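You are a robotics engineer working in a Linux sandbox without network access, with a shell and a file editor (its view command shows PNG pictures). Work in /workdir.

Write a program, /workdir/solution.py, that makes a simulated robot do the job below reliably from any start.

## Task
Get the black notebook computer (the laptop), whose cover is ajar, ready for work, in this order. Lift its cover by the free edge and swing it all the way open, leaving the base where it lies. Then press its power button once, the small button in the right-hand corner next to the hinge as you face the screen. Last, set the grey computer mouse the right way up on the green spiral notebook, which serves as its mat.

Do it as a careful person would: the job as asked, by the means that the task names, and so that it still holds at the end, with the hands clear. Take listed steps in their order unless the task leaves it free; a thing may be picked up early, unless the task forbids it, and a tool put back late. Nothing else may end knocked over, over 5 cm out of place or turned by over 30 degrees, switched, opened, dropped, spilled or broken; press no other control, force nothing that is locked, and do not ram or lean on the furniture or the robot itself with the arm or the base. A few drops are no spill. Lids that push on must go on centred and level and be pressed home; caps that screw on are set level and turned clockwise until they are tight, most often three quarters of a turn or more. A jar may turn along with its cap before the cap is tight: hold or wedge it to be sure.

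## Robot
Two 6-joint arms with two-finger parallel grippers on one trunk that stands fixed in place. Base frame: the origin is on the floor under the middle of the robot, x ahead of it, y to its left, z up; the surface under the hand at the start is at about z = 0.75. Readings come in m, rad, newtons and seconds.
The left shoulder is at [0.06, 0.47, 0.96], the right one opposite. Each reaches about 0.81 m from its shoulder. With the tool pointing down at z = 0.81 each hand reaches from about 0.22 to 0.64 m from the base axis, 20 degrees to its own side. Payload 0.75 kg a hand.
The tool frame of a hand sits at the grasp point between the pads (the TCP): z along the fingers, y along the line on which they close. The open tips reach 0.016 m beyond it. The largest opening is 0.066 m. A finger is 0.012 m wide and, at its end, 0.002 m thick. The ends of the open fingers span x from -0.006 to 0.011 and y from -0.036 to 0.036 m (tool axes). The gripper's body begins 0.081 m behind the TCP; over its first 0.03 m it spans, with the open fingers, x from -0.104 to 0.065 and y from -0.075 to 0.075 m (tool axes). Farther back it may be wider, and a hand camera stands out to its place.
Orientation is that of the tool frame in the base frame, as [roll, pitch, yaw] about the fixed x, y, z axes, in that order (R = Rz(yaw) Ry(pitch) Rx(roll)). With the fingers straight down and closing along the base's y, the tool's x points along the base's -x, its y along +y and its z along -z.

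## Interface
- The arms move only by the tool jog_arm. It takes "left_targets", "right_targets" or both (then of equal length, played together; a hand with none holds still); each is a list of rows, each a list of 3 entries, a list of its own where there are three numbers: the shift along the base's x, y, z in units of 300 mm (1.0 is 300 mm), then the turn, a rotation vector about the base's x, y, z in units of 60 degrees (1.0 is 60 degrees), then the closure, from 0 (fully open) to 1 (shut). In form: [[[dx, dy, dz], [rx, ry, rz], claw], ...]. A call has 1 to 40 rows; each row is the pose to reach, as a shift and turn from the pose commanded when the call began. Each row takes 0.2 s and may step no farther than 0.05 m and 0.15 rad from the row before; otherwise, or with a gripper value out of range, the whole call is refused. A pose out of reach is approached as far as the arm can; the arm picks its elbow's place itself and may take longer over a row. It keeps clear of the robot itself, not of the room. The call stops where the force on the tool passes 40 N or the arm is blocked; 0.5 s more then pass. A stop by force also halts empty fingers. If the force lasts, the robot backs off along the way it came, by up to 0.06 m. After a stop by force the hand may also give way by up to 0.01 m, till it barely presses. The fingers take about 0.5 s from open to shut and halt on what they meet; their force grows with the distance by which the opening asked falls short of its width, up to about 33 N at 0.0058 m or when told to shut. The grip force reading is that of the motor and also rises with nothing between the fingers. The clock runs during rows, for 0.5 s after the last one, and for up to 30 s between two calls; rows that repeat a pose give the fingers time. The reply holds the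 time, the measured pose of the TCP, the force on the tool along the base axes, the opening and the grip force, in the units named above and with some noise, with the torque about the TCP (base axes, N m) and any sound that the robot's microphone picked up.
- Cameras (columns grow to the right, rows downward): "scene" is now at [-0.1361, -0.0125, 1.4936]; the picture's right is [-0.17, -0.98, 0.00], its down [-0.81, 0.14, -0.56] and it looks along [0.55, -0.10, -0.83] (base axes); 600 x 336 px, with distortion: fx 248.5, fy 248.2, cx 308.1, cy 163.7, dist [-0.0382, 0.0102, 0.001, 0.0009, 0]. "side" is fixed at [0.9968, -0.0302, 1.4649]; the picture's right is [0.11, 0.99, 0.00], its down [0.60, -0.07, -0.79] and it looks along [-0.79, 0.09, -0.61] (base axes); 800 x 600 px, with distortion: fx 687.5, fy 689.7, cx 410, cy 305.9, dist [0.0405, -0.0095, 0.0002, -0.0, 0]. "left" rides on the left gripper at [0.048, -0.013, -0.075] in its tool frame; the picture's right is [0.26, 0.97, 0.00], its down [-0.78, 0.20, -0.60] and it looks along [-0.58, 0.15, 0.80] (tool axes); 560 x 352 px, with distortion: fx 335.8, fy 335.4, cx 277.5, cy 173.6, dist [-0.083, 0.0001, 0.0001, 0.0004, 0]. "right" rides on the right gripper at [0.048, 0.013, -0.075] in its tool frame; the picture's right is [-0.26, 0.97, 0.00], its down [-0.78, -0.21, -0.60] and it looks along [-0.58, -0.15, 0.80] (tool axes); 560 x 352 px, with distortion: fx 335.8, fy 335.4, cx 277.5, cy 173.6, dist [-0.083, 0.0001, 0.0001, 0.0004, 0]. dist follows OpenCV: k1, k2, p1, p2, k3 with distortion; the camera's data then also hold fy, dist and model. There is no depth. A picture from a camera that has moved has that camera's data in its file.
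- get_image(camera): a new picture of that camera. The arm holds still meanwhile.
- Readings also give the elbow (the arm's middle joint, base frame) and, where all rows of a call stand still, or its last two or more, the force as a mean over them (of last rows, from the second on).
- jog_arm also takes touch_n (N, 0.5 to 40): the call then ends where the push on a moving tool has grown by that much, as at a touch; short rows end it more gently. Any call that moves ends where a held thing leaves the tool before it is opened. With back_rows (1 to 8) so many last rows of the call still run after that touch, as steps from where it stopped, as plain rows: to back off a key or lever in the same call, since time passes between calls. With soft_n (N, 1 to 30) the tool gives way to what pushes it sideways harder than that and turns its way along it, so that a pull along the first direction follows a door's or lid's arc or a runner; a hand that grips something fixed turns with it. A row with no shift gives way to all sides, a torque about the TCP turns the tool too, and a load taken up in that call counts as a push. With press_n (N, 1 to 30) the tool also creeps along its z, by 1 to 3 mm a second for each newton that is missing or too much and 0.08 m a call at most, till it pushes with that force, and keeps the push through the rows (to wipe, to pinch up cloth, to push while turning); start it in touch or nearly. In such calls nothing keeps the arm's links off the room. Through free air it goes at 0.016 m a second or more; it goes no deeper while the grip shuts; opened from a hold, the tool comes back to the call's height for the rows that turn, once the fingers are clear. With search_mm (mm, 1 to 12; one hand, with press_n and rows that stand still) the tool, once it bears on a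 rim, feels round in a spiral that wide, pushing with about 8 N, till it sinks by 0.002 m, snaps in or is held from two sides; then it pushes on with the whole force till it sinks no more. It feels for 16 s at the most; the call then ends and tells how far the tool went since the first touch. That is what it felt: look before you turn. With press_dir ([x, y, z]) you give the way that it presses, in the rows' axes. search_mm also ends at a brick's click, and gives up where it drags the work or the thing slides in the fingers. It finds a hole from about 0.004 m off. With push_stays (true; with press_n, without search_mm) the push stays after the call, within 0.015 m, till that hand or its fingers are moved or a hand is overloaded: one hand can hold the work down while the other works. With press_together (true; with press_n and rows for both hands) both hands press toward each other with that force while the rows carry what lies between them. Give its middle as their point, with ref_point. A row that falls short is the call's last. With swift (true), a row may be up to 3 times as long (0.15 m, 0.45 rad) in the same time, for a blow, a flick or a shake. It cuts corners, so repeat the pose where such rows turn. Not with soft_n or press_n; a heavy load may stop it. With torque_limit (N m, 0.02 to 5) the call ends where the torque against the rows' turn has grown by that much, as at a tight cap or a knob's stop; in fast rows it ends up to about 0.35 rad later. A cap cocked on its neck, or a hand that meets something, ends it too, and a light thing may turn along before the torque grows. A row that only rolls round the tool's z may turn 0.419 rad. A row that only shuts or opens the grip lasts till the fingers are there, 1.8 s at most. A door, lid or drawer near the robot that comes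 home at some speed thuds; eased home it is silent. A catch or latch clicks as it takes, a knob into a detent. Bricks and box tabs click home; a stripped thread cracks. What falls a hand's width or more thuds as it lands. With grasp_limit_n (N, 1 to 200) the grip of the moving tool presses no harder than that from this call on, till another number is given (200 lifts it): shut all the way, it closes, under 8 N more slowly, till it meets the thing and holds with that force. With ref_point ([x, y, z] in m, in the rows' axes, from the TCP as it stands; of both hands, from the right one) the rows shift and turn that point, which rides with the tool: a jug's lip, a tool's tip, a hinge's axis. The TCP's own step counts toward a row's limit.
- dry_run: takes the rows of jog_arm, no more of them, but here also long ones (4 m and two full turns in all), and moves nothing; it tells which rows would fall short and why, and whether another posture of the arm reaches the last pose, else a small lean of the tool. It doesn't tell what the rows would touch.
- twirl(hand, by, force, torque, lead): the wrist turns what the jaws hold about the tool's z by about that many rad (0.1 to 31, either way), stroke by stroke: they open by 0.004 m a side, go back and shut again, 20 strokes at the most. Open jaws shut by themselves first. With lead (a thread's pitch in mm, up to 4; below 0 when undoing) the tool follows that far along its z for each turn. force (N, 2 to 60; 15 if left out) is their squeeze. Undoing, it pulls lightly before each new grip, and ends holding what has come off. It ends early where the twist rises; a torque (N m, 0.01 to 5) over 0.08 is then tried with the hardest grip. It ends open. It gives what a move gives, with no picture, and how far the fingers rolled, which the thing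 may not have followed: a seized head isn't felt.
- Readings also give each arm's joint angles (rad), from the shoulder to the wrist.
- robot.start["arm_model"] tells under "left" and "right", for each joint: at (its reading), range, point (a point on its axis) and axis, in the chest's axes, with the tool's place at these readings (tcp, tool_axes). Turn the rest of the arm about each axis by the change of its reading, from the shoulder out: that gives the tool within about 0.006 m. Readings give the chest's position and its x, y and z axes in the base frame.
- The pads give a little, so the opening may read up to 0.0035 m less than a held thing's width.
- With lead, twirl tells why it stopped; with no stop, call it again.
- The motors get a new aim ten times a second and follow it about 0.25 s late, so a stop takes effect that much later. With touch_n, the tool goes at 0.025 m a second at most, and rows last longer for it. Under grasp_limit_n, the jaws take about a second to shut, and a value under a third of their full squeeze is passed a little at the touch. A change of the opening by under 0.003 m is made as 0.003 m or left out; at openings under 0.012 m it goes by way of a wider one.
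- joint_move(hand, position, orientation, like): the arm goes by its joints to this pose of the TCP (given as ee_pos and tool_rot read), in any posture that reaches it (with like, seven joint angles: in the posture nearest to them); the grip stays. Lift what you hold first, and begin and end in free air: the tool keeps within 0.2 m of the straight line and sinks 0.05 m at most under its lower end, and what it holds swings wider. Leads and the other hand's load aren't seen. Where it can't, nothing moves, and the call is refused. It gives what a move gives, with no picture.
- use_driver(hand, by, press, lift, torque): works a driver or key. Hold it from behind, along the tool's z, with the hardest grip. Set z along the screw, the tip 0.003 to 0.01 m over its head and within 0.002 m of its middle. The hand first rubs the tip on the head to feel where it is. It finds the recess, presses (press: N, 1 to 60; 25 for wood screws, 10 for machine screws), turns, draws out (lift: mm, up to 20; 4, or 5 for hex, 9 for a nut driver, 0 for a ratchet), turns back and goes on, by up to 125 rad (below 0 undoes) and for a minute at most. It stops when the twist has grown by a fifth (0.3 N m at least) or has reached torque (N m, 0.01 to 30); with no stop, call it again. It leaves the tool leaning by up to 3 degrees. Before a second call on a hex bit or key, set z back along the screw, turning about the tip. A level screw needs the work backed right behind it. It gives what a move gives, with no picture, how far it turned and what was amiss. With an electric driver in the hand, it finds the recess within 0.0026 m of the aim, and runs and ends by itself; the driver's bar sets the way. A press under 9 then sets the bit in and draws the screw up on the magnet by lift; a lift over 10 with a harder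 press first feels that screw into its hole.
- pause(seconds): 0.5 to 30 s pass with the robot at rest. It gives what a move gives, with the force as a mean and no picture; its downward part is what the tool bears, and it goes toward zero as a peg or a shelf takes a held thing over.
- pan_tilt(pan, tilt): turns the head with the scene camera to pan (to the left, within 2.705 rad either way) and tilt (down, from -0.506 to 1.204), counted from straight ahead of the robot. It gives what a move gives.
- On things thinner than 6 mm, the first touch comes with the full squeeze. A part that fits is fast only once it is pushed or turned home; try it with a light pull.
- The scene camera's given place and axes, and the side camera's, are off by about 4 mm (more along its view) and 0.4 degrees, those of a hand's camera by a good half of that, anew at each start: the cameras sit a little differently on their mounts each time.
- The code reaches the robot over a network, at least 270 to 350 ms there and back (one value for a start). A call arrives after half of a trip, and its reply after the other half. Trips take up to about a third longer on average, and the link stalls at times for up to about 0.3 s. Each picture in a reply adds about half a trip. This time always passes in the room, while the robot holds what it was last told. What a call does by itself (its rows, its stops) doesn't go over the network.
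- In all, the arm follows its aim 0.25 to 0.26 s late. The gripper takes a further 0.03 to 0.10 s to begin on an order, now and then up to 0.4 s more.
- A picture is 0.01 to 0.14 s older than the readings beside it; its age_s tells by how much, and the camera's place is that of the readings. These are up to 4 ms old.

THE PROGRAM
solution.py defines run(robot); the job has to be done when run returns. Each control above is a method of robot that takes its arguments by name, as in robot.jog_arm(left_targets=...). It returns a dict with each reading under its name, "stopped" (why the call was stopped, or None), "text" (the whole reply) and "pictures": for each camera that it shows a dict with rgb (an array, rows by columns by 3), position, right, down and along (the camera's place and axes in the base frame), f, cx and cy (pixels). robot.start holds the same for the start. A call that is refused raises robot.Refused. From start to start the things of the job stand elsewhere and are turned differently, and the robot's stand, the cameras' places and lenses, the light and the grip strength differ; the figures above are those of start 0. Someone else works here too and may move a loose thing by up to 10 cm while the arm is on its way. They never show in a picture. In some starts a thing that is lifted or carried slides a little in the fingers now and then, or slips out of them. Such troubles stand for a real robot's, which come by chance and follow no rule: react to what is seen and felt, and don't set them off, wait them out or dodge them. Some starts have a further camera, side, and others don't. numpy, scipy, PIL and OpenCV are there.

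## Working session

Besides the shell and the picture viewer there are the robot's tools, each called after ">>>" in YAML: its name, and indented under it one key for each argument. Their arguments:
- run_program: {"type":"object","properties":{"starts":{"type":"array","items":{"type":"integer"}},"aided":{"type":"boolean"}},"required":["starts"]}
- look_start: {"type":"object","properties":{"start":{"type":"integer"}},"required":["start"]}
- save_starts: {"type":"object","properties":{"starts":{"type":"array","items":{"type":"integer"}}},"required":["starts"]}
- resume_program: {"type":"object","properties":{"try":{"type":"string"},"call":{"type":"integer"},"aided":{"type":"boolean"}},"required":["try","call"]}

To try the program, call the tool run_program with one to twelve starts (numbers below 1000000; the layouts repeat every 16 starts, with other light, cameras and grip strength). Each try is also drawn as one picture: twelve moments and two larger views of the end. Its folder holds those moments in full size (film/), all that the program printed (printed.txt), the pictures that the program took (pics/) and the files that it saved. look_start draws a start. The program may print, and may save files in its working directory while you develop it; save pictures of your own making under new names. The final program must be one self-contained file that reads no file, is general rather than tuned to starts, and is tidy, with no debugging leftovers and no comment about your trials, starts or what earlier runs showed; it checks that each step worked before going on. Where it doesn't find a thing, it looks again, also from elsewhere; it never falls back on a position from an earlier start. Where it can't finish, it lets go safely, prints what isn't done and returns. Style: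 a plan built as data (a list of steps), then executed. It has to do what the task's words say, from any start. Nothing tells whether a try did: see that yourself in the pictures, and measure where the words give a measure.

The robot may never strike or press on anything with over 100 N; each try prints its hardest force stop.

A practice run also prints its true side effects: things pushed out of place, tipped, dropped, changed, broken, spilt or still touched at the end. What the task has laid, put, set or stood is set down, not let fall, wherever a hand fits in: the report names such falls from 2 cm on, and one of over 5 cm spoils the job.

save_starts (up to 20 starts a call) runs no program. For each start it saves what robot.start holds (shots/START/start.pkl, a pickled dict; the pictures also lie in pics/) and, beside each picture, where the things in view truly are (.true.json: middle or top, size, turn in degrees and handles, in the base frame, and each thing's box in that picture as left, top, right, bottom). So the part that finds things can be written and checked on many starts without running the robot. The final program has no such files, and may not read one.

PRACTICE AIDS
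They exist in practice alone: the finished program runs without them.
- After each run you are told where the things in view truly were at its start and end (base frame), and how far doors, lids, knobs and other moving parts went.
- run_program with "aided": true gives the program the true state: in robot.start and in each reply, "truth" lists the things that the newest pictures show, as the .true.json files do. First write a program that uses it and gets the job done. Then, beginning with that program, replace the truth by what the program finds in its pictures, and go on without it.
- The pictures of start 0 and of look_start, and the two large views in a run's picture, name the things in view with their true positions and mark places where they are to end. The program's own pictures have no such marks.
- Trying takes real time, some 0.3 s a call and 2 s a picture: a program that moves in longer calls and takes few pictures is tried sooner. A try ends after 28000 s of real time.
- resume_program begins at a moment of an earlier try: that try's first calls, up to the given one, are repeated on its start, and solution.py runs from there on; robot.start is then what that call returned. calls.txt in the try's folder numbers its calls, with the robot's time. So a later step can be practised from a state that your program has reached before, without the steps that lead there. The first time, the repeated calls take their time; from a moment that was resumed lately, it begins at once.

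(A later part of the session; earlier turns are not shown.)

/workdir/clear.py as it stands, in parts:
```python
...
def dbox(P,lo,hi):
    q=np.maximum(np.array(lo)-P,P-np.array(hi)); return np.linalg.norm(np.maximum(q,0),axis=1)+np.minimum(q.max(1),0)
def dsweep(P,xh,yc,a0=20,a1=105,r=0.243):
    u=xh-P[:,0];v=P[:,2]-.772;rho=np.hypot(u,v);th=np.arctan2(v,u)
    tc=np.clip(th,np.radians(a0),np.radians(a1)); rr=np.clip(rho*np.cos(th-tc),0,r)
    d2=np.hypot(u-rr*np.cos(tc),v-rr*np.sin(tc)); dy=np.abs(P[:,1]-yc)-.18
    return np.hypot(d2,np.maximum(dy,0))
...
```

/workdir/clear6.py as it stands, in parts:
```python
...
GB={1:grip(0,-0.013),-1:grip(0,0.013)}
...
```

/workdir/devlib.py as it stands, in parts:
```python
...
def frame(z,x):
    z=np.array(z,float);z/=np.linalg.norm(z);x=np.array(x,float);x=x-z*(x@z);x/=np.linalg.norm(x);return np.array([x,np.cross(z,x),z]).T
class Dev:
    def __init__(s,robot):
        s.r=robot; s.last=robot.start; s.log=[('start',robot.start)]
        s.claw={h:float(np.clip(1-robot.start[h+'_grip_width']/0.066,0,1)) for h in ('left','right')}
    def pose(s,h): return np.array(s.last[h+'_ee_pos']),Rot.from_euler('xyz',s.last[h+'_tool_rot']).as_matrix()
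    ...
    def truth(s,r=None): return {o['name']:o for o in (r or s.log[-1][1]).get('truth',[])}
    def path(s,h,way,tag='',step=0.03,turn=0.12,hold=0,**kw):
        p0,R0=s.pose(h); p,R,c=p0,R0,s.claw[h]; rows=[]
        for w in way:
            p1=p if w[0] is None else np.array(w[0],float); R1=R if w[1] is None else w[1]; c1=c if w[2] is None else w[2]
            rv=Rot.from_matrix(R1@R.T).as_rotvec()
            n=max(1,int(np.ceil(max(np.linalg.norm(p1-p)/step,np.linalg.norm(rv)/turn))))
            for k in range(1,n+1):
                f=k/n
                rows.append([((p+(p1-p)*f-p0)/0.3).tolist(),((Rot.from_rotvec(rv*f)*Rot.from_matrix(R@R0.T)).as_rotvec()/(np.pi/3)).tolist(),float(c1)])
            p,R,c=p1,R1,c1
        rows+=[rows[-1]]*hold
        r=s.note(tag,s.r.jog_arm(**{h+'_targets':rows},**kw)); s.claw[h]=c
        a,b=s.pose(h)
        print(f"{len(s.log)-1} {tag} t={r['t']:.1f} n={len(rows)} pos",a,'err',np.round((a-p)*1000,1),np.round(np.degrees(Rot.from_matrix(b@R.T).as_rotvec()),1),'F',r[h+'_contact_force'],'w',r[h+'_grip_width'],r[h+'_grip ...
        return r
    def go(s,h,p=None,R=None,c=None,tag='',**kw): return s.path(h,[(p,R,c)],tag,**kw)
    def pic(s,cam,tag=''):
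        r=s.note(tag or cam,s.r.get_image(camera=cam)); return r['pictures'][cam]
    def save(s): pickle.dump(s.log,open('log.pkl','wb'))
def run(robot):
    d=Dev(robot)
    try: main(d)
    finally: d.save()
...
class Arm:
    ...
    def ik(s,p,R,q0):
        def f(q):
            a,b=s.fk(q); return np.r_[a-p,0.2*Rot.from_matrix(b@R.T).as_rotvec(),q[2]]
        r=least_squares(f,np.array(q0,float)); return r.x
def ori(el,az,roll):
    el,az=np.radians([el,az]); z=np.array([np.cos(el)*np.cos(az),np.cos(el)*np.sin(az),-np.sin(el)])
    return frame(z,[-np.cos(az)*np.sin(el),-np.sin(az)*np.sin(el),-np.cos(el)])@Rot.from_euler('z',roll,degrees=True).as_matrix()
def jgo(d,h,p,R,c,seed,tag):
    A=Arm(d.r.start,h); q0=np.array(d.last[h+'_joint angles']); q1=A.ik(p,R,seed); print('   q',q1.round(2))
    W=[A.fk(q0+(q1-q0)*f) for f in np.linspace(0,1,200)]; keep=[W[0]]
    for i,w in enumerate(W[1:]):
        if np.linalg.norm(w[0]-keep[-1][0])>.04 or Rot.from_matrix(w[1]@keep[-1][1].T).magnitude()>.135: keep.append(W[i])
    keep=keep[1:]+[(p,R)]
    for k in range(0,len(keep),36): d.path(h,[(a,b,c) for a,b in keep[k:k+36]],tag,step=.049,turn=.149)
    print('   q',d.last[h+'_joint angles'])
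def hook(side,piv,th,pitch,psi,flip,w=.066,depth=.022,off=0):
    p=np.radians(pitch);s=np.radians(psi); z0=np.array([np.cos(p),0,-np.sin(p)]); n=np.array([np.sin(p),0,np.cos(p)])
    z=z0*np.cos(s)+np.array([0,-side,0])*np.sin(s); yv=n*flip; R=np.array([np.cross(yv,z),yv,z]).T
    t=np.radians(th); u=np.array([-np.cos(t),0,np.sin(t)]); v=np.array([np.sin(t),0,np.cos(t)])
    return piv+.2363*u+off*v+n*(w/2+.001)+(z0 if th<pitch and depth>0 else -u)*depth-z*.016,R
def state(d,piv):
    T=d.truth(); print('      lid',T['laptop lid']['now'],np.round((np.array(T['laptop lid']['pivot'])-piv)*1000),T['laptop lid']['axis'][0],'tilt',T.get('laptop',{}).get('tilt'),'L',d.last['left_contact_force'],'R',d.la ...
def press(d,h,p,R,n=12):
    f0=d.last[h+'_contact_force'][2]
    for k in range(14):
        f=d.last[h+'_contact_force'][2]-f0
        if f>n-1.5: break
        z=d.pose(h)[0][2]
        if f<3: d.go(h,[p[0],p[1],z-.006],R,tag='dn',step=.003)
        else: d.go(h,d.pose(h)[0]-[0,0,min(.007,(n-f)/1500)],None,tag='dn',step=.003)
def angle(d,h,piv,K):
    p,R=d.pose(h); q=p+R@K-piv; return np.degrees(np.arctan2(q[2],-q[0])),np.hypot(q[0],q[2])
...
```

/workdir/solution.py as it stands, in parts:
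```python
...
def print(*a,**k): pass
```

```bash
cd /workdir && python3 - <<'E'
s=open('devlib.py').read()
s=s.replace("        s.claw={h:float","        s.cmd={h:np.array(robot.start[h+'_ee_pos']) for h in ('left','right')}\n        s.claw={h:float")
s=s.replace("(np.pi/3)).tolist(),float(c1)])","(np.pi/3)).tolist(),float(c+(c1-c)*f if ramp else c1)])").replace("hold=0,**kw):","hold=0,ramp=False,**kw):")
s=s.replace("np.linalg.norm(rv)/turn))))","np.linalg.norm(rv)/turn,abs(c1-c)*.033/step*ramp))))")
s=s.replace("        a,b=s.pose(h)\n","        a,b=s.pose(h); s.cmd[h]=s.cmd[h]+p-p0\n        if r['stopped']: s.cmd={k:s.pose(k)[0] for k in s.cmd}\n")
s=s.replace("'F',r[h+'_contact_force']","'lag',np.round((s.cmd[h]-a)*1000),'F',r[h+'_contact_force']").replace("r['stopped'] or ''","(r['stopped'] or '')[:70]")
s=s.replace("def run(robot):\n","import builtins\nOUT=open('out.txt','w')\ndef print(*a): builtins.print(*a,file=OUT,flush=True)\ndef say(*a): builtins.print(*a); print(*a)\ndef run(robot):\n")
open('devlib.py','w').write(s)
E
cat > e6.py <<'E'
def on(piv,th,r): t=np.radians(th); return piv+r*np.array([-np.cos(t),0,np.sin(t)])
def main(d):
    T=d.truth(); piv=np.array(T['laptop lid']['pivot']); Z=np.array([0,0,1.])
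    w=.016; R=ori(27,105,27); tip=piv+[-.241+.055,-.16,0]; p=tip-R@[0,-np.sign(R[2,1])*w/2,.016]
    jgo(d,'right',p+[0,-.07,.09],R,1-w/.066,[0,.5,0,2.4,1.2,1.1,-2.6],'r_over')
    d.go('right',p+[0,-.05,.012],R,tag='r_low')
    d.go('right',p+[0,0,.010],R,tag='r_in',step=.01)
    press(d,'right',p,R,15)
    state(d,piv); S=25
    jgo(d,'left',*hook(1,piv,20,38,S,1,depth=-.02,off=.07),0,[1.4,.7,0,1.4,-1.1,.8,.4],'l_over')
    d.go('left',*hook(1,piv,20,38,S,1,depth=-.018,off=-.008),tag='l_front',step=.015);d.pic('left')
    d.go('left',*hook(1,piv,20,38,S,1,w=.035),tag='l_in',step=.008)
    t=20
    for k in range(12):
        a,R=hook(1,piv,t,38+(t-20)*.35,S,1); lag=d.cmd['left']-d.pose('left')[0]
        d.go('left',a+Z*(.04-lag[2]),R,0,tag=f'open{t:.0f}',step=.007,ramp=True)
        t,r=angle(d,'left',piv,np.array([0,-.034,.016]))
        a,R=hook(1,piv,t+6.3,38+(t-20)*.35,S,1,w=.014)
        d.go('left',a,R,1-.014/.066,tag=f'shut{t:.0f}',step=.007,ramp=True)
        t,r=angle(d,'left',piv,np.array([0,-d.last['left_grip_width']/2-.001,.016])); print('      t',round(t,1),round(r*1000)); state(d,piv)
        if t>56: break
    d.pic('side') if 'side' in d.r.start['pictures'] else 0
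    d.go('left',d.pose('left')[0]-.02*Z,c=.2,tag='open'); state(d,piv)
    d.go('left',on(piv,t,.28),tag='out',step=.01); state(d,piv)
    th=d.truth()['laptop lid']['now']; say('stage1',k,th,np.array(d.truth()['laptop lid']['pivot'])-piv)
    d.go('left',d.pose('left')[0]+[-.08,.12,0],tag='away')
    if th<42: return
    d.path('right',[(p+[0,0,.04],None,None),(p+[0,-.07,.04],None,None),(p+[0,-.07,.2],None,None)],'r_off')
    piv0=piv; piv=np.array(d.truth()['laptop lid']['pivot'])
    R=ori(70,-95,85); p=piv+[-.241+.033,.10,0]-R[:,2]*.016
    jgo(d,'left',p+[0,.02,.1],R,1,[1.2,.6,0,1.6,0.2,.6,-2],'l_over2')
    d.go('left',p+.015*Z,R,1,'l_low',grasp_limit_n=200)
    press(d,'left',p,R); state(d,piv)
    jgo(d,'right',*hook(-1,piv,th,45,10,-1,w=.03,depth=-.04),0,[1,.1,0,2,-.8,.8,0],'r_over2');d.pic('right')
    d.go('right',*hook(-1,piv,th,45,10,-1,w=.03),tag='r_in',step=.01)
    K=np.array([0,.034,.016])
    for k in range(14):
        state(d,piv); t,r=angle(d,'right',piv,K)
        if d.truth()['laptop lid']['now']>104.5: break
        t=min(t+8,max(104,t+2)); R=hook(-1,piv,t,45-(t-55)*.2,10+(t-55)*.1,-1)[1]
        d.go('right',on(piv,t,.216)-R@K,R,tag=f'arc{t:.0f}',step=.005)
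    say('stage2',k,d.truth()['laptop lid']['now'],np.array(d.truth()['laptop lid']['pivot'])-piv0)
    d.go('right',*hook(-1,piv,105,35,15,-1,depth=-.01,off=-.07),tag='back');state(d,piv)
    d.path('left',[(p+.1*Z,None,None),(p+[0,.15,.2],None,0)],'l_off'); d.pic('scene')
    if d.truth()['laptop lid']['now']<100: return
    b=np.array(d.truth()['laptop lid']['pivot'])+[-0.025,-0.155,0]
    R=frame([.36,0,-1],[1,0,0])
    jgo(d,'right',b+[-0.06,0,0.16],R,0,[.6,.4,0,1.8,-.3,.7,-2.3],'over');d.pic('right')
    d.go('right',b+[-0.02,0,0.05],R,0,'over');d.pic('right')
    print([o for k,o in d.truth().items() if 'lap' in k or 'utton' in k])
E
cat devlib.py e6.py > solution.py
```

```text
(no output)
```

>>> run_program:
  starts: [2,12]
  aided: true

```text
start 2: the program ran to its end; ended at 99 s after 53 calls; force stops 1, the hardest at 40 N; side effects: laptop was pushed out of place; picture: runs/009_start2/film.png
truly, at the start (base frame, m): laptop lid middle [0.382, -0.03, 0.813], turned to 20.0 degrees (shut 0.0, open 105.0); computer mouse middle [0.282, 0.36, 0.769], turned 9.0 degrees; notebook middle [0.445, 0.27, 0.756], turned -90.0 degrees; laptop middle [0.375, -0.03, 0.76], turned 90.0 degrees
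truly, at the end (base frame, m): laptop lid middle [0.509, -0.017, 0.872], turned to 57.1 degrees (shut 0.0, open 105.0); computer mouse middle [0.282, 0.36, 0.769], turned 9.0 degrees; notebook middle [0.445, 0.27, 0.756], turned -90.0 degrees; laptop middle [0.455, -0.02, 0.76], turned 93.0 degrees; number pad Enter key middle [0.533, 0.4, 0.772], slid to -0.0 (shut 0.0, open 0.004); plastic wrapper middle [0.732, 0.025, 0.761], its own corners [[0.712, 0.169, 0.778], [0.741, -0.118, 0.777], [0.752, -0.119, 0.778], [0.723, 0.168, 0.777]], 52% lying open; tangled dark cable middle [0.819, -0.172, 0.765]; small strip's lead middle [0.825, -0.146, 0.758]
truly, parts that move: laptop lid turns from 0 (shut) to 105 (open) degrees: 20 at the start, 19.8 to 57.3 on the way, 57.1 at the end; number pad Enter key slides from 0 (shut) to 4 (open) mm: -0 at the start, -0 to -0 on the way, -0 at the end; number pad dot key slides from 0 (shut) to 4 (open) mm: -0 at the start, -0 to -0 on the way, -0 at the end; number pad plus key slides from 0 (shut) to 4 (open) mm: -0 at the start, -0 to -0 on the way, -0 at the end; number pad 0 key slides from 0 (shut) to 4 (open) mm: -0 at the start, -0 to -0 on the way, -0 at the end; laptop power button slides from 0 (shut) to 2 (open) mm: -0 at the start, -0 to -0 on the way, -0 at the end; small power strip switch turns from -12 (shut) to 12 (open) degrees: 12 at the start, 12 to 12 on the way, 12 at the end; Right key slides from 0 (shut) to 4 (open) mm: -0 at the start, -0 to -0 on the way, -0 at the end
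stage1 5 57.3 [ 0.019 -0.014  0.   ]
stage2 13 57.1 [0.079 0.017 0.   ]

start 12: the program ran to its end; ended at 101 s after 57 calls; force stops 0; side effects: laptop was pushed out of place; picture: runs/009_start12/film.png
truly, at the start (base frame, m): laptop lid middle [0.332, -0.13, 0.813], turned to 20.0 degrees (shut 0.0, open 105.0); computer mouse middle [0.236, 0.2, 0.769], turned 14.0 degrees; notebook middle [0.409, 0.181, 0.756], turned 89.0 degrees; laptop middle [0.325, -0.13, 0.76], turned 90.0 degrees
truly, at the end (base frame, m): laptop lid middle [0.591, -0.108, 0.886], turned to 73.9 degrees (shut 0.0, open 105.0); computer mouse middle [0.236, 0.2, 0.769], turned 14.0 degrees; notebook middle [0.409, 0.181, 0.756], turned 89.0 degrees; laptop middle [0.508, -0.132, 0.76], turned 106.0 degrees; number pad Enter key middle [0.483, 0.3, 0.772], slid to -0.0 (shut 0.0, open 0.004); number pad dot key middle [0.474, 0.319, 0.772], slid to -0.0 (shut 0.0, open 0.004); number pad 3 key middle [0.493, 0.319, 0.772], slid to -0.0 (shut 0.0, open 0.004); number pad 0 key middle [0.475, 0.347, 0.772], slid to -0.0 (shut 0.0, open 0.004); number pad plus key middle [0.52, 0.299, 0.772], slid to -0.0 (shut 0.0, open 0.004); number pad 2 key middle [0.493, 0.337, 0.772], slid to -0.0 (shut 0.0, open 0.004); number pad 6 key middle [0.512, 0.318, 0.772], slid to -0.0 (shut 0.0, open 0.004); number pad 5 key middle [0.512, 0.337, 0.772], slid to -0.0 (shut 0.0, open 0.004); number pad 1 key middle [0.494, 0.356, 0.772], slid to -0.0 (shut 0.0, open 0.004); number pad 9 key middle [0.53, 0.318, 0.772], slid to -0.0 (shut 0.0, open 0.004); number pad minus key middle [0.548, 0.298, 0.772], slid to -0.0 (shut 0.0, open 0.004); Right key middle [0.476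, 0.38, 0.772], slid to -0.0 (shut 0.0, open 0.004)
truly, parts that move: laptop lid turns from 0 (shut) to 105 (open) degrees: 20 at the start, 19.8 to 73.9 on the way, 73.9 at the end; number pad Enter key slides from 0 (shut) to 4 (open) mm: -0 at the start, -0 to -0 on the way, -0 at the end; number pad dot key slides from 0 (shut) to 4 (open) mm: -0 at the start, -0 to -0 on the way, -0 at the end; number pad 3 key slides from 0 (shut) to 4 (open) mm: -0 at the start, -0 to -0 on the way, -0 at the end; number pad plus key slides from 0 (shut) to 4 (open) mm: -0 at the start, -0 to -0 on the way, -0 at the end; number pad 6 key slides from 0 (shut) to 4 (open) mm: -0 at the start, -0 to -0 on the way, -0 at the end; number pad 0 key slides from 0 (shut) to 4 (open) mm: -0 at the start, -0 to -0 on the way, -0 at the end; number pad 2 key slides from 0 (shut) to 4 (open) mm: -0 at the start, -0 to -0 on the way, -0 at the end
stage1 6 58.6 [ 0.03  -0.017  0.   ]
stage2 13 73.9 [0.178 0.031 0.   ]
```

```bash
cd /workdir && cut -c1-215 runs/009_start2/out.txt | grep -v '^   q' | sed 's/  */ /g' | head -60
```

```text
1 r_over t=4.6 n=19 pos [ 0.3022 -0.276 0.8738] err [-2.2 -2. 1.3] [0.5 2.3 1.1] lag [ 2. 2. -1.] F [11.7, 1.9, -8.3] w 0.0163 0.0 
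2 r_low t=6.1 n=3 pos [ 0.3019 -0.257 0.8018] err [-2.5 -3. 7.3] [ 0.4 -0.9 -0.3] lag [ 5. 5. -9.] F [-9.1, -3.6, 7.9] w 0.0163 0.1 
3 r_in t=8.1 n=6 pos [ 0.305 -0.2033 0.7936] err [0.6 0.7 1.1] [ 0.3 -0.5 -0.2] lag [ 4. 4. -10.] F [-8.5, -4.9, 10.9] w 0.0161 0.1 
4 dn t=9.6 n=3 pos [ 0.3068 -0.2016 0.7931] err [2.4 2.4 5.5] [ 0.5 -0.4 -0. ] lag [ 2. 2. -15.] F [-10.7, -5.6, 19.3] w 0.015 0.1 
5 dn t=10.8 n=2 pos [ 0.3078 -0.201 0.7932] err [1. 0.6 4.5] [ 0.4 -0.3 0.2] lag [ 1. 1. -20.] F [-10.5, -7.0, 27.5] w 0.0145 0.1 
 lid 19.9 [0. 0. 0.] 0.0 tilt 0 L [-0.3, -0.6, -0.5] R [-10.5, -7.0, 27.5] 1.1138 0.7932
6 l_over t=14.9 n=16 pos [ 0.2853 -0.0219 0.9661] err [-1.3 1.3 4.9] [-0.1 1. -0.3] lag [ 2. -1. -5.] F [-0.1, -3.3, 5.7] w 0.066 0.0 
7 l_front t=16.9 n=6 pos [ 0.2634 -0.0234 0.8872] err [ 1.6 -0.2 0. ] [ 0.4 0.1 -0.6] lag [ 0. -1. -5.] F [1.9, -0.6, 3.3] w 0.066 0.0 
9 l_in t=19.3 n=5 pos [ 0.2855 -0.0191 0.8574] err [-3.7 4.1 -5.4] [ 0.7 -0.2 0.1] lag [ 4. -5. 0.] F [-3.2, 13.0, 5.6] w 0.066 0.0 
10 open20 t=21.9 n=9 pos [ 0.2914 -0.0177 0.8682] err [ -7.4 5.5 -46.4] [ 4.9 1.6 -0.8] lag [ 11. -11. 47.] F [-3.4, -2.5, -25.7] w 0.066 0.2 
11 shut16 t=23.5 n=4 pos [ 0.296 -0.0224 0.8801] err [10.2 0.8 17.2] [-1.9 0.3 1.5] lag [ 1. -11. 30.] F [1.9, -5.1, -11.5] w 0.0161 6.1 
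 t 25.7 213
 lid 27.9 [ 9. -8. 0.] 0.03 tilt 0 L [1.9, -5.1, -11.5] R [-7.4, -5.4, 23.5] 0.8801 0.793
12 open26 t=25.3 n=5 pos [ 0.3027 -0.0276 0.9058] err [-6.1 -4.4 -0.5] [-0.4 -0.7 -1. ] lag [ 7. -7. 30.] F [-1.9, -1.1, -13.4] w 0.066 1.2 
13 shut26 t=26.9 n=4 pos [ 0.2978 -0.028 0.9029] err [-7.3 -4.8 3.4] [-0.2 0.2 -1.1] lag [14. -2. 27.] F [-4.4, -2.7, -12.8] w 0.0152 5.0 
 t 31.1 223
 lid 32.5 [10. -9. 0.] 0.04 tilt 0 L [-4.4, -2.7, -12.8] R [-7.1, -3.0, 24.1] 0.9029 0.793
14 open31 t=28.8 n=5 pos [ 0.3195 -0.023 0.9198] err [-0.4 0.2 -7.8] [0.3 0.4 0.5] lag [15. -3. 34.] F [-6.0, -2.0, -17.3] w 0.066 1.1 
15 shut31 t=30.4 n=4 pos [ 0.3194 -0.0238 0.9202] err [ 2. -0.6 3.5] [-0.1 0.6 0.6] lag [13. -2. 31.] F [-3.3, -10.5, -11.0] w 0.0166 6.8 
 t 37.7 215
 lid 38.0 [ 15. -11. 0.] 0.06 tilt 0 L [-3.3, -10.5, -11.0] R [-5.5, -2.4, 23.4] 0.9202 0.7931
16 open38 t=32.3 n=5 pos [ 0.336 -0.0221 0.9401] err [-0.1 1.1 -4.6] [ 0.5 -0.4 -0.2] lag [13. -3. 36.] F [-7.5, 9.2, -17.7] w 0.066 0.7 
17 shut38 t=33.9 n=4 pos [ 0.3346 -0.0238 0.94 ] err [-1.1 -0.6 2.6] [-0.3 0.1 0.1] lag [14. -3. 33.] F [-8.0, 7.4, -14.3] w 0.0161 6.3 
 t 44.3 217
 lid 43.7 [ 16. -12. 0.] 0.06 tilt 0 L [-8.0, 7.4, -14.3] R [-5.2, -1.4, 23.0] 0.94 0.7931
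18 open44 t=35.8 n=5 pos [ 0.3538 -0.024 0.961 ] err [-0.8 -0.8 -0.9] [-0. 0. -0.] lag [15. -2. 34.] F [-10.7, 15.1, -17.7] w 0.066 0.2 
19 shut45 t=37.4 n=4 pos [ 0.353 -0.0252 0.9613] err [-3. -2. 5.9] [-0.4 0.2 0. ] lag [18. 0. 28.] F [-13.2, 10.0, -10.0] w 0.0161 6.3 
 t 51.4 221
 lid 50.2 [ 16. -12. 0.] 0.07 tilt 0 L [-13.2, 10.0, -10.0] R [-4.3, -1.0, 23.0] 0.9613 0.7931
20 open51 t=39.2 n=5 pos [ 0.376 -0.0249 0.9825] err [-0.5 -1.7 -2.3] [-0.1 0.3 -0.6] lag [18. 2. 30.] F [-16.0, 20.4, -16.9] w 0.066 1.0 
21 shut53 t=40.9 n=4 pos [ 0.3786 -0.0258 0.9822] err [-2.2 -2.6 10. ] [-0.9 -0.4 0.4] lag [20. 4. 20.] F [-17.7, 15.8, -8.6] w 0.0163 5.5 
 t 59.7 224
 lid 57.3 [ 19. -14. 0.] 0.08 tilt 0 L [-17.7, 15.8, -8.6] R [-4.7, -0.1, 21.4] 0.9822 0.7931
23 open t=43.0 n=1 pos [ 0.3971 -0.0214 0.9857] err [18.5 4.4 23.5] [-2. -2. 0.9] lag [ 2. 0. -3.] F [-0.1, -2.8, 6.3] w 0.0536 0.9 
 lid 57.3 [ 19. -14. 0.] 0.08 tilt 0 L [-0.1, -2.8, 6.3] R [-3.4, -1.2, 22.0] 0.9857 0.7931
24 out t=45.0 n=6 pos [ 0.3548 -0.0297 0.9941] err [ 1.9 0.3 -19.8] [1.6 0.6 0. ] lag [ 0. -0. 17.] F [7.8, -17.2, -0.9] w 0.0534 0.0 
 lid 57.3 [ 19. -14. 0.] 0.08 tilt 0 L [7.8, -17.2, -0.9] R [-3.8, 1.4, 22.4] 0.9941 0.7931
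stage1 5 57.3 [ 0.019 -0.014 0. ]
25 away t=46.9 n=5 pos [0.2745 0.0888 1.0067] err [-0.3 -1.5 12.6] [-0.7 -0.3 0.1] lag [0. 1. 4.] F [6.2, -13.9, 0.7] w 0.0534 0.1 
26 r_off t=49.9 n=11 pos [ 0.297 -0.2772 0.9608] err [ -7.4 -3.2 -21.7] [-2. 2.9 0.7] lag [3. 3. 2.] F [-2.3, 2.4, -9.3] w 0.0163 0.2 
27 l_over2 t=53.4 n=13 pos [0.3028 0.0871 0.8922] err [-2.7 5.6 5.2] [0. 1.5 0.6] lag [ 4. -6. -1.] F [-10.9, 12.8, -1.1] w 0.0 22.5 
28 l_low t=55.0 n=4 pos [0.3044 0.0642 0.8025] err [-1.1 2.7 0.5] [ 0.4 0.4 -0.2] lag [ 5. -8. -2.] F [-8.2, 12.1, 3.3] w 0.0 22.4 
29 dn t=56.7 n=3 pos [0.3058 0.0587 0.7964] err [ 0.3 -2.8 -0.1] [-0.6 -0.3 0. ] lag [ 4. -6. -2.] F [-7.2, 8.5, 4.0] w 0.0 22.8 
30 dn t=58.1 n=3 pos [0.3067 0.0588 0.7934] err [ 1.2 -2.7 3. ] [-0.6 -0.5 -0.3] lag [ 3. -3. -5.] F [-1.3, -0.4, 5.1] w 0.0 22.8 
31 dn t=59.6 n=3 pos [0.3063 0.0611 0.7878] err [ 0.8 -0.4 0.4] [0.1 0. 0.2] lag [ 2. -3. -5.] F [0.0, -1.8, 5.0] w 0.0 22.9 
32 dn t=61.1 n=3 pos [0.3061 0.0613 0.7832] err [ 0.6 -0.2 1.4] [-0.2 0. 0.1] lag [ 2. -2. -7.] F [2.0, -3.9, 6.4] w 0.0 22.8 
33 dn t=62.3 n=2 pos [0.3068 0.0608 0.783 ] err [ 0.7 -0.5 5.7] [-0.4 -0.1 0. ] lag [ 1. -2. -12.] F [0.6, 0.5, 16.7] w 0.0 22.5 
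 lid 57.3 [0. 0. 0.] 0.08 tilt 0 L [0.6, 0.5, 16.7] R [-2.6, 3.0, -10.5] 0.783 0.9613
34 r_over2 t=66.0 n=17 pos [ 0.3949 -0.2043 0.9435] err [ 31. -157.5 -83.5] [-12. 26.4 -12.8] lag [0. 0. 0.] F [10.2, 10.0, 0.0] w 0.066 0.1 stopped in row 14 (right hand): the force on the tool passed its lim
36 r_in t=70.8 n=17 pos [ 0.3959 -0.0537 0.9777] err [-1.5 -6.9 2.9] [ 0.1 0.2 -0.4] lag [ 1. 7. -3.] F [-4.8, -9.7, 0.7] w 0.066 0.1 
 lid 57.1 [17. 28. 0.] -0.02 tilt 0 L [0.7, -2.0, -2.9] R [-4.8, -9.7, 0.7] 0.7835 0.9777
37 arc61 t=73.1 n=7 pos [ 0.417 -0.0429 0.9962] err [-2.4 4. 0.5] [-0. -0.1 0.7] lag [ 4. 3. -3.] F [-9.7, -16.7, -3.6] w 0.066 0.1 
 lid 57.1 [17. 28. 0.] -0.02 tilt 0 L [1.2, -2.5, -3.1] R [-9.7, -16.7, -3.6] 0.7835 0.9962
38 arc68 t=75.1 n=6 pos [ 0.4388 -0.0465 0.9983] err [-5.2 0.6 -9.9] [-0.6 1.2 0.3] lag [9. 2. 7.] F [-16.2, -16.4, -6.6] w 0.066 0.1 
 lid 57.1 [34. 29. 0.] -0.04 tilt 0 L [1.4, -1.8, -3.8] R [-16.2, -16.4, -6.6] 0.7835 0.9983
39 arc74 t=77.2 n=6 pos [ 0.4689 -0.0496 1.0169] err [ 6. -2.3 1.7] [ 0.3 -0.6 -0.9] lag [3. 5. 5.] F [-9.0, -10.3, -2.8] w 0.066 0.1 
 lid 57.1 [60. 31. 0.] -0.06 tilt 0 L [1.7, -2.8, -4.0] R [-9.0, -10.3, -2.8] 0.7835 1.0169
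40 arc83 t=79.2 n=6 pos [ 0.4971 -0.0477 1.0288] err [-0.6 -0.1 6. ] [ 0.2 -0.4 0.2] lag [ 4. 5. -1.] F [-13.3, -16.0, -3.4] w 0.066 0.1 
 lid 57.1 [60. 31. 0.] -0.06 tilt 0 L [0.8, -1.1, -2.8] R [-13.3, -16.0, -3.4] 0.7835 1.0288
41 arc91 t=81.5 n=7 pos [ 0.5275 -0.0468 1.0245] err [0.4 1. 0.2] [-0. 0.1 0.1] lag [ 3. 4. -1.] F [-15.1, -15.9, -2.4] w 0.066 0.0 
```

View /workdir/runs/009_start2/film.png

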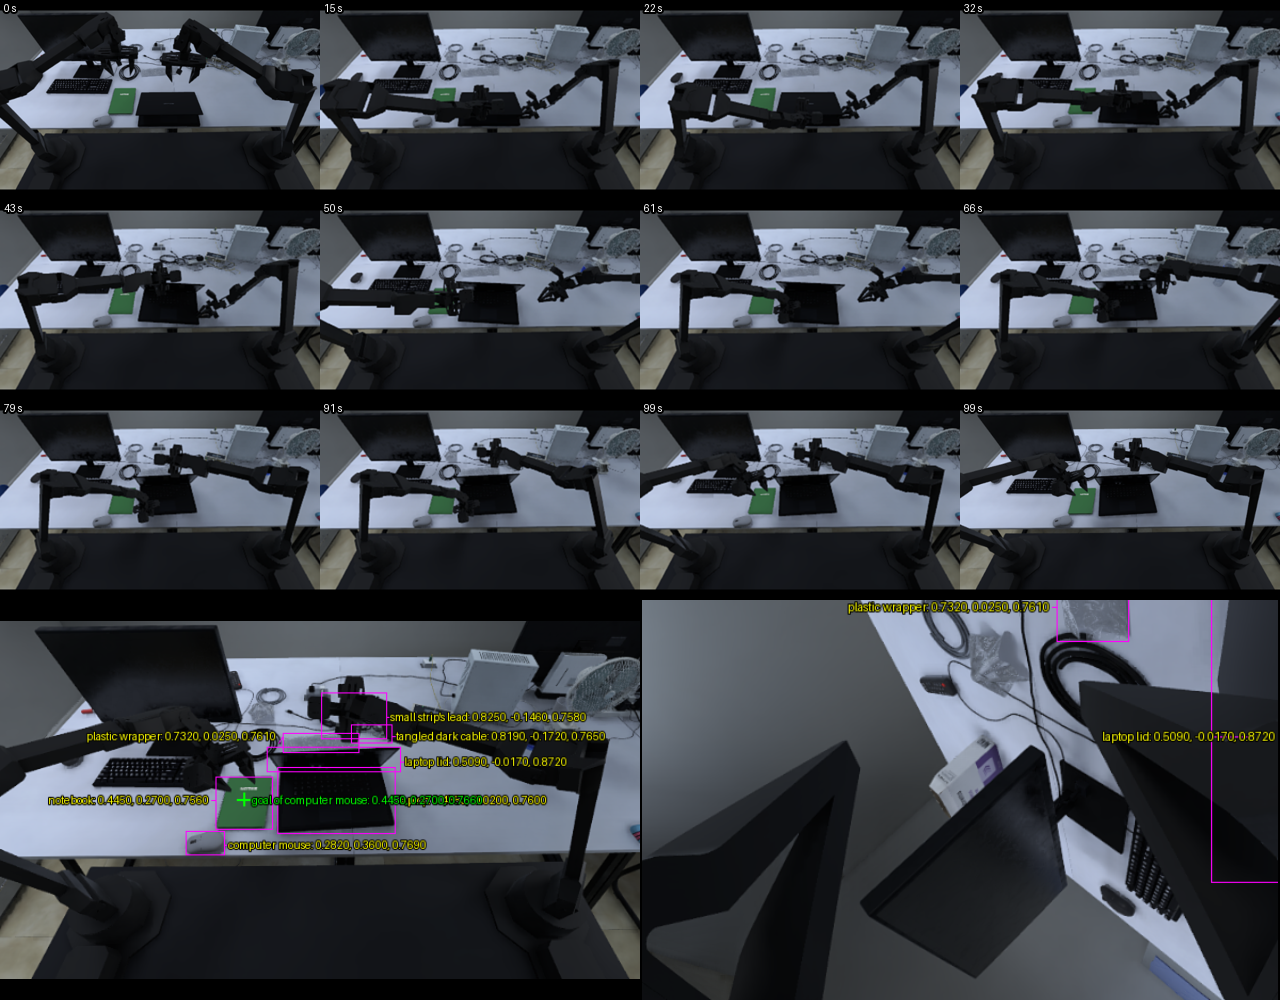

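```bash
cd /workdir && cat > lg.sh <<'E'
#!/bin/bash
grep -v '^   q' runs/$1/out.txt | sed 's/  */ /g; s/\[ /[/g; s/ \]/]/g; s/\. / /g; s/\.\]/]/g; s/ t=[0-9.]* n=[0-9]* pos//' | cut -c1-200
E
chmod +x lg.sh; ./lg.sh 009_start12 | grep -v -e 'open[0-9]' -e 'shut[0-9]' | sed -n '3,52p'
```

```text
3 r_in [0.2582 -0.3047 0.7897] err [3.8 -0.7 -2.8] [-0.1 -0.4 -0.5] lag [0 3 -7] F [3.9, -1.6, 5.0] w 0.0163 0.1 
4 dn [0.2554 -0.3034 0.7842] err [1 0.6 0.5] [-0 -0.5 -0] lag [-1 2 -8] F [2.9, -1.1, 5.5] w 0.0163 0.1 
5 dn [0.2536 -0.3017 0.7829] err [-0.8 2.3 4.7] [0.6 -0.4 0.1] lag [0 -0 -12] F [-2.4, 1.3, 20.8] w 0.0154 0.1 
 lid 20.0 [-1 0 0] 0.0 tilt 0 L [-7.8, 14.8, -12.3] R [-2.4, 1.3, 20.8] 1.114 0.7829
6 l_over [0.2366 -0.1201 0.9658] err [-0 3.1 4.6] [0.6 1.6 -0.3] lag [0 -4 -5] F [-0.4, -2.9, 6.1] w 0.066 0.1 
7 l_front [0.2124 -0.1227 0.8874] err [0.6 0.5 0.2] [0 -0.1 -0.1] lag [-1 -4 -5] F [-0.5, -3.1, 3.5] w 0.066 0.1 
9 l_in [0.236 -0.1227 0.8604] err [-3.2 0.5 -2.4] [0.3 -0.2 -0.4] lag [3 -5 -3] F [-2.1, 6.3, 4.5] w 0.066 0.2 
 t 24.2 215
 lid 26.1 [6 -6 0] 0.01 tilt 0 L [-0.6, -7.6, -11.0] R [-3.6, 0.8, 20.8] 0.876 0.783
 t 29.0 218
 lid 30.3 [7 -7 0] 0.02 tilt 0 L [1.1, -18.2, -12.5] R [-4.8, 0.3, 21.3] 0.8932 0.783
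 t 34.5 216
 lid 34.9 [10 -8 0] 0.03 tilt 0 L [-3.2, -3.7, -10.9] R [-3.2, 0.9, 20.2] 0.9102 0.783
 t 40.5 215
 lid 40.3 [12 -9 0] 0.03 tilt 0 L [-2.5, -11.0, -9.0] R [-4.1, -0.2, 20.7] 0.9281 0.783
 t 46.7 218
 lid 45.9 [13 -9 0] 0.04 tilt 0 L [-0.3, -12.3, -10.6] R [-4.1, -0.7, 19.9] 0.9467 0.783
 t 54.2 221
 lid 52.3 [17 -11 0] 0.06 tilt 0 L [-9.6, 11.3, -8.8] R [-3.4, -0.8, 19.8] 0.9679 0.783
 t 63.7 225
 lid 58.6 [30 -17 0] 0.11 tilt 0 L [-6.3, 1.2, -1.3] R [-4.0, 0.4, 19.6] 0.9907 0.783
25 open [0.3555 -0.1213 0.9842] err [14 2.8 13.5] [-1.4 -1.5 1] lag [3 -2 2] F [-1.6, -1.3, 3.5] w 0.0523 0.0 
 lid 58.6 [30 -17 0] 0.11 tilt 0 L [-1.6, -1.3, 3.5] R [-4.0, 0.4, 20.8] 0.9842 0.783
26 out [0.3236 -0.129 1.0021] err [3.7 1 -20.9] [1.6 0.3 0.1] lag [-1 -3 23] F [-0.5, 3.8, -6.4] w 0.0523 0.1 
 lid 58.6 [30 -17 0] 0.11 tilt 0 L [-0.5, 3.8, -6.4] R [-3.5, 0.9, 19.6] 1.0021 0.783
stage1 6 58.6 [0.03 -0.017 0]
27 away [0.2433 -0.0109 1.0154] err [-0.3 -1.9 13.3] [-0.5 -0.4 0.3] lag [-1 -1 10] F [1.1, -16.2, 1.6] w 0.0523 0.0 
28 r_off [0.2518 -0.3744 0.9697] err [-2.6 -0.4 -12.8] [-0.8 1.9 0] lag [4 -0 0] F [-0.7, 1.8, -9.8] w 0.0163 0.1 
29 l_over2 [0.2624 -0.0181 0.9013] err [-4.1 3.4 14.3] [0 2.1 0.3] lag [4 -6 -3] F [-8.2, 15.3, -0.8] w 0.0 23.7 
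30 l_low [0.2667 -0.038 0.8008] err [0.2 3.5 -1.2] [0.3 0.7 0.2] lag [4 -9 -2] F [-5.7, 13.4, 3.7] w 0.0 23.0 
31 dn [0.2677 -0.0422 0.7951] err [1.2 -0.7 0.3] [0 -0.1 0] lag [2 -9 -3] F [-4.9, 11.7, 3.8] w 0.0 23.8 
32 dn [0.2685 -0.0447 0.7922] err [2 -3.2 3.1] [-0.6 -0.5 0.1] lag [0 -5 -6] F [1.9, -2.8, 5.6] w 0.0 23.7 
33 dn [0.2653 -0.0422 0.7864] err [-1.2 -0.7 0.2] [-0.2 0.1 -0.4] lag [1 -5 -6] F [2.6, -2.1, 4.3] w 0.0 23.8 
34 dn [0.2654 -0.0416 0.7817] err [-1.1 -0.1 1.3] [-0.2 0.1 -0.2] lag [3 -5 -7] F [0.9, -1.8, 6.7] w 0.0 23.1 
35 dn [0.2662 -0.0431 0.7816] err [0.8 -1.5 5.9] [-0.4 -0.1 0.1] lag [2 -3 -13] F [-1.0, -1.1, 11.4] w 0.0 22.6 
36 dn [0.2662 -0.0438 0.7816] err [0 -0.7 2.9] [-0.2 -0.1 0] lag [2 -3 -16] F [-0.6, 2.3, 14.2] w 0.0 23.5 
37 dn [0.2663 -0.0441 0.7816] err [0.1 -0.3 1] [-0.1 0 0] lag [2 -2 -17] F [-0.3, -0.1, 15.4] w 0.0 23.5 
 lid 58.6 [0 0 0] 0.11 tilt 0 L [-0.3, -0.1, 15.4] R [-0.1, 2.0, -11.5] 0.7816 0.9708
38 r_over2 [0.3328 -0.154 1.0225] err [2.6 -4.2 -7.8] [-3.3 0.1 0.2] lag [1 5 7] F [-1.6, -3.5, -4.9] w 0.066 0.1 
40 r_in [0.3607 -0.1459 0.9915] err [-1.8 3.9 14.1] [1.9 -0.9 0.5] lag [3 1 -7] F [0.1, 2.3, 6.6] w 0.066 0.1 
 lid 58.5 [0 0 0] 0.11 tilt 0 L [-0.4, 1.3, 15.5] R [0.1, 2.3, 6.6] 0.7815 0.9915
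41 arc64 [0.3799 -0.1485 0.9876] err [-10.3 1.5 -13.6] [-0.3 1.6 0.3] lag [13 -1 7] F [-17.6, -12.5, -5.8] w 0.066 0.1 
 lid 58.5 [9 5 0] 0.08 tilt 0 L [-0.4, 4.3, 12.2] R [-17.6, -12.5, -5.8] 0.7814 0.9876
42 arc67 [0.4009 -0.1494 0.9963] err [-1.3 0.7 -10.7] [-0.5 1.3 -0.4] lag [14 -1 17] F [-19.4, -11.8, -12.3] w 0.0661 0.5 
 lid 62.1 [20 10 0] 0.03 tilt 0 L [2.4, 0.9, 9.6] R [-19.4, -11.8, -12.3] 0.7816 0.9963
43 arc74 [0.4251 -0.15 1.0165] err [1.1 0.3 1.3] [-0.2 -0.1 0.2] lag [13 -2 16] F [-21.0, -11.1, -11.6] w 0.066 0.3 
 lid 66.8 [34 16 0] -0.02 tilt 0 L [1.7, 0.1, 8.7] R [-21.0, -11.1, -11.6] 0.7814 1.0165
44 arc82 [0.4543 -0.1484 1.0261] err [0.4 2.1 4] [0.5 -0.4 0.1] lag [13 -4 12] F [-17.6, -7.7, -5.5] w 0.066 0.0 
 lid 70.5 [51 24 0] -0.07 tilt 0 L [3.0, -0.4, 8.5] R [-17.6, -7.7, -5.5] 0.7813 1.0261
45 arc90 [0.4876 -0.1527 1.0294] err [3.5 -2 5] [0.3 -0.8 -0.4] lag [9 -2 7] F [-14.1, -8.6, -3.5] w 0.066 0.3 
```

```bash
cd /workdir && cat > clear7.py <<'E'
from clear6 import *
from scipy.spatial import cKDTree
def cloud(side,p,R,w):
    B,F=GB[side]; F=F.copy(); F[:,1]+=np.sign(F[:,1])*w/2
    return np.vstack([B,F])@R.T+p
def hk(piv,th,pitch,psi,w=.066,depth=.022):
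    p=np.radians(pitch);s=np.radians(psi); z0=np.array([np.cos(p),0,-np.sin(p)]); n=np.array([np.sin(p),0,np.cos(p)])
    z=z0*np.cos(s)+np.array([0,-1,0])*np.sin(s); R=np.array([np.cross(n,z),n,z]).T
    t=np.radians(th); u=np.array([-np.cos(t),0,np.sin(t)])
    return piv+.24*u+n*w/2+(z0 if th<pitch else -u)*depth-z*.016,R
SC=[(20,38,25,0),(33,46,27,0),(46,54,30,0),(46,54,30,.08),(60,58,30,.08),(75,48,28,.08),(90,37,26,.08),(105,27,25,.08)]
for piv in ([.444,-.13,.772],[.544,-.13,.772],[.494,-.03,.772]):
    q=np.array([1.4,.7,0,1.4,-1.1,.8,.4]); piv=np.array(piv)
    for th,pi,ps,dy in SC:
        q,e=L.ik(*hk(piv+[0,dy,0],th,pi,ps),q); print(piv[:2],th,q,round(e,4))
piv=np.array([.444,-.13,.772])
O=cKDTree(np.vstack([cloud(1,*hk(piv+[0,dy,0],th,pi,ps),.066) for th,pi,ps,dy in SC[2:]]))
def c2(v,pose=False):
    R=ori(*v[:3]); p=piv+[-.241+v[3]/1000,.07,.001]-R[:,2]*.016
    if pose: return p,R
    P=np.vstack([cloud(-1,p-[0,dy,0],R,0) for dy in (0,.06,.12)]); B=cloud(-1,p,R,0)[:-52]; d=dsweep(P+[0,0,.015],piv[0],piv[1],44)
    return 1000*np.array([d.min()-1e-4*(d<1e-6).sum(),dbox(P,[-.3,-1,.77],[.18,1,.835]).min(),B[:,2].min()-.773,O.query(P+[0,0,.015])[0].min()-.01])
for lo,hi in ((-180,-60),(-60,60),(60,180)):
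    r=de(lambda v:-c2(v).min(),[(30,80),(50,130),(lo,hi),(30,70)],seed=0,maxiter=25,popsize=10,polish=False)
    print(r.x.round(0),c2(r.x).round(0),A.ik(*c2(r.x,True),np.array([.6,.5,0,2,1.2,.6,-2.2]))[0])
for v in ([50,105,27,55],[50,95,30,50],[55,95,45,50],[45,90,20,50]): print(v,c2(v).round(0),A.ik(*c2(v,True),np.array([.6,.5,0,2,1.2,.6,-2.2]))[0])
E
OMP_NUM_THREADS=1 python3 clear7.py
```

```text
[ 0.44 -0.13] 20 [ 1.49  0.76  0.    1.33 -1.22  0.8   0.5 ] 0.0
[ 0.44 -0.13] 33 [ 1.4   0.66  0.    1.29 -0.94  0.72  0.22] 0.0
[ 0.44 -0.13] 46 [ 1.28  0.62  0.    1.19 -0.58  0.68 -0.13] 0.0
[ 0.44 -0.13] 46 [ 1.23  0.37  0.    1.62 -0.69  0.52 -0.02] 0.0
[ 0.44 -0.13] 60 [ 1.11  0.39 -0.    1.44 -0.34  0.61 -0.41] 0.0
[ 0.44 -0.13] 75 [ 1.08  0.44  0.    1.33 -0.54  0.63 -0.37] 0.0
[ 0.44 -0.13] 90 [ 1.04  0.51  0.    1.26 -0.8   0.59 -0.26] 0.0
[ 0.44 -0.13] 105 [ 0.99  0.61  0.    1.19 -1.12  0.52 -0.07] 0.0
[ 0.54 -0.13] 20 [ 1.3   0.82 -0.    1.21 -1.19  0.67  0.34] 0.0
[ 0.54 -0.13] 33 [ 1.21  0.76 -0.    1.11 -0.78  0.64 -0.06] 0.0
[ 0.54 -0.13] 46 [ 1.11  0.78  0.    0.91 -0.36  0.72 -0.46] 0.0
[ 0.54 -0.13] 46 [ 1.03  0.5  -0.    1.4  -0.39  0.5  -0.44] 0.0
[ 0.54 -0.13] 60 [ 0.94  0.58 -0.    1.12 -0.11  0.69 -0.73] 0.0
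[ 0.54 -0.13] 75 [ 0.91  0.66  0.    0.96 -0.28  0.7  -0.71] 0.0
[ 0.54 -0.13] 90 [ 0.88  0.76 -0.    0.82 -0.48  0.65 -0.67] 0.0
[ 0.54 -0.13] 105 [ 0.84  0.91 -0.    0.64 -0.65  0.56 -0.63] 0.0
[ 0.49 -0.03] 20 [ 1.35  0.52 -0.    1.8  -1.54  0.65  0.81] 0.0
[ 0.49 -0.03] 33 [ 1.24  0.41  0.    1.74 -1.15  0.5   0.39] 0.0
[ 0.49 -0.03] 46 [ 1.11  0.37  0.    1.61 -0.56  0.45 -0.22] 0.0
[ 0.49 -0.03] 46 [ 1.01  0.17 -0.    1.92 -0.56  0.32 -0.27] 0.0
[ 0.49 -0.03] 60 [ 0.89  0.21 -0.    1.71 -0.09  0.47 -0.77] 0.0
[ 0.49 -0.03] 75 [ 0.86  0.26  0.    1.61 -0.34  0.45 -0.66] 0.0
[ 0.49 -0.03] 90 [ 0.83  0.34  0.    1.54 -0.71  0.37 -0.43] 0.0
[ 0.49 -0.03] 105 [ 0.78  0.45 -0.    1.47 -1.26  0.29  0.01] 0.0
[ 51.  84. -81.  30.] [12. 11. 17.  9.] [ 1.05  0.43  0.    2.23  2.11  0.3  -3.88]
[ 46.  82. -59.  49.] [2. 2. 9. 9.] [ 0.99  0.46 -0.    2.25  2.31  0.4  -3.71]
[ 44.  79. 114.  53.] [4. 4. 4. 4.] [ 1.    0.47 -0.    2.27  2.48  0.44 -0.81]
[50, 105, 27, 55] [-7. 20. 31. -5.] [ 0.87  0.52  0.    2.06  1.38  0.57 -1.71]
[50, 95, 30, 50] [-4. 16. 29. -4.] [ 0.92  0.48  0.    2.14  1.65  0.45 -1.74]
[55, 95, 45, 50] [-5. 21. 30. -8.] [ 0.95  0.47 -0.    2.1   1.36  0.39 -1.16]
[45, 90, 20, 50] [-3.  2. 21. -1.] [ 0.93  0.49 -0.    2.21  2.03  0.49 -2.22]
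```

```bash
cd /workdir && cat > clear8.py <<'E'
exec(open('clear7.py').read().split('SC=')[0])
piv=np.array([.444,-.13,.772])
for th0 in (48,55):
  SC=[(th0,56,25,.09),(60,58,25,.09),(75,48,25,.09)]
  O=cKDTree(np.vstack([cloud(1,*hk(piv+[0,dy,0],th,pi,ps),.066) for th,pi,ps,dy in SC]))
  def c2(v,pose=False,piv=piv):
    R=ori(*v[:3]); p=piv+[-.241+v[3]/1000,.07,.001]-R[:,2]*.016
    if pose: return p,R
    P=cloud(-1,p,R,0); B=P[:-52]; d=dsweep(P+[0,0,.015],piv[0],piv[1],th0)
    return 1000*np.array([d.min()-1e-4*(d<1e-6).sum(),dbox(P,[-.3,-1,.77],[.18,1,.835]).min(),B[:,2].min()-.773,O.query(P+[0,0,.015])[0].min()-.01])
  for lo,hi in ((-180,-50),(-50,0),(0,60),(60,180)):
    r=de(lambda v:-c2(v).min(),[(30,80),(50,130),(lo,hi),(28,70)],seed=0,maxiter=25,popsize=10,polish=False)
    print(th0,r.x.round(0),c2(r.x).round(0),[A.ik(*c2(r.x,True,np.array(p)),np.array([.6,.5,0,2,1.2,.6,-2.2]))[0][4:] for p in (piv,[.494,-.03,.772],[.544,-.13,.772])])
E
OMP_NUM_THREADS=1 python3 clear8.py
```

```text
48 [ 67.  85. -96.  32.] [25. 24. 47. 25.] [array([ 0.46,  0.33, -2.48]), array([ 0.27,  0.57, -2.26]), array([ 0.47,  0.5 , -2.66])]
48 [ 76.  89. -11.  28.] [11. 11. 68. 11.] [array([ 0.19,  0.55, -0.78]), array([ 0.14,  0.82, -0.72]), array([ 0.22,  0.69, -0.99])]
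48 [78. 84.  1. 29.] [16. 16. 72.  9.] [array([ 0.12,  0.58, -0.4 ]), array([ 0.09,  0.86, -0.36]), array([ 0.16,  0.72, -0.61])]
48 [ 77.  57. 179.  43.] [15. 16. 78. 15.] [array([-0.07,  0.55, -2.92]), array([-0.05,  0.83, -2.97]), array([ 0.01,  0.65, -3.2 ])]
55 [ 71.  89. -91.  40.] [33. 33. 55. 33.] [array([ 0.34,  0.45, -2.33]), array([ 0.22,  0.71, -2.19]), array([ 0.35,  0.61, -2.51])]
55 [80. 79. -0. 30.] [38. 17. 74. 18.] [array([ 0.07,  0.62, -0.28]), array([ 0.05,  0.91, -0.27]), array([ 0.11,  0.75, -0.5 ])]
55 [ 75. 111.  22.  28.] [22. 20. 69. 20.] [array([ 0.35,  0.63, -0.75]), array([ 0.26,  0.9 , -0.62]), array([ 0.32,  0.8 , -0.89])]
55 [ 80.  59. 180.  51.] [22. 18. 80. 23.] [array([-0.03,  0.63, -3.  ]), array([-0.02,  0.93, -3.02]), array([ 0.02,  0.75, -3.24])]
```

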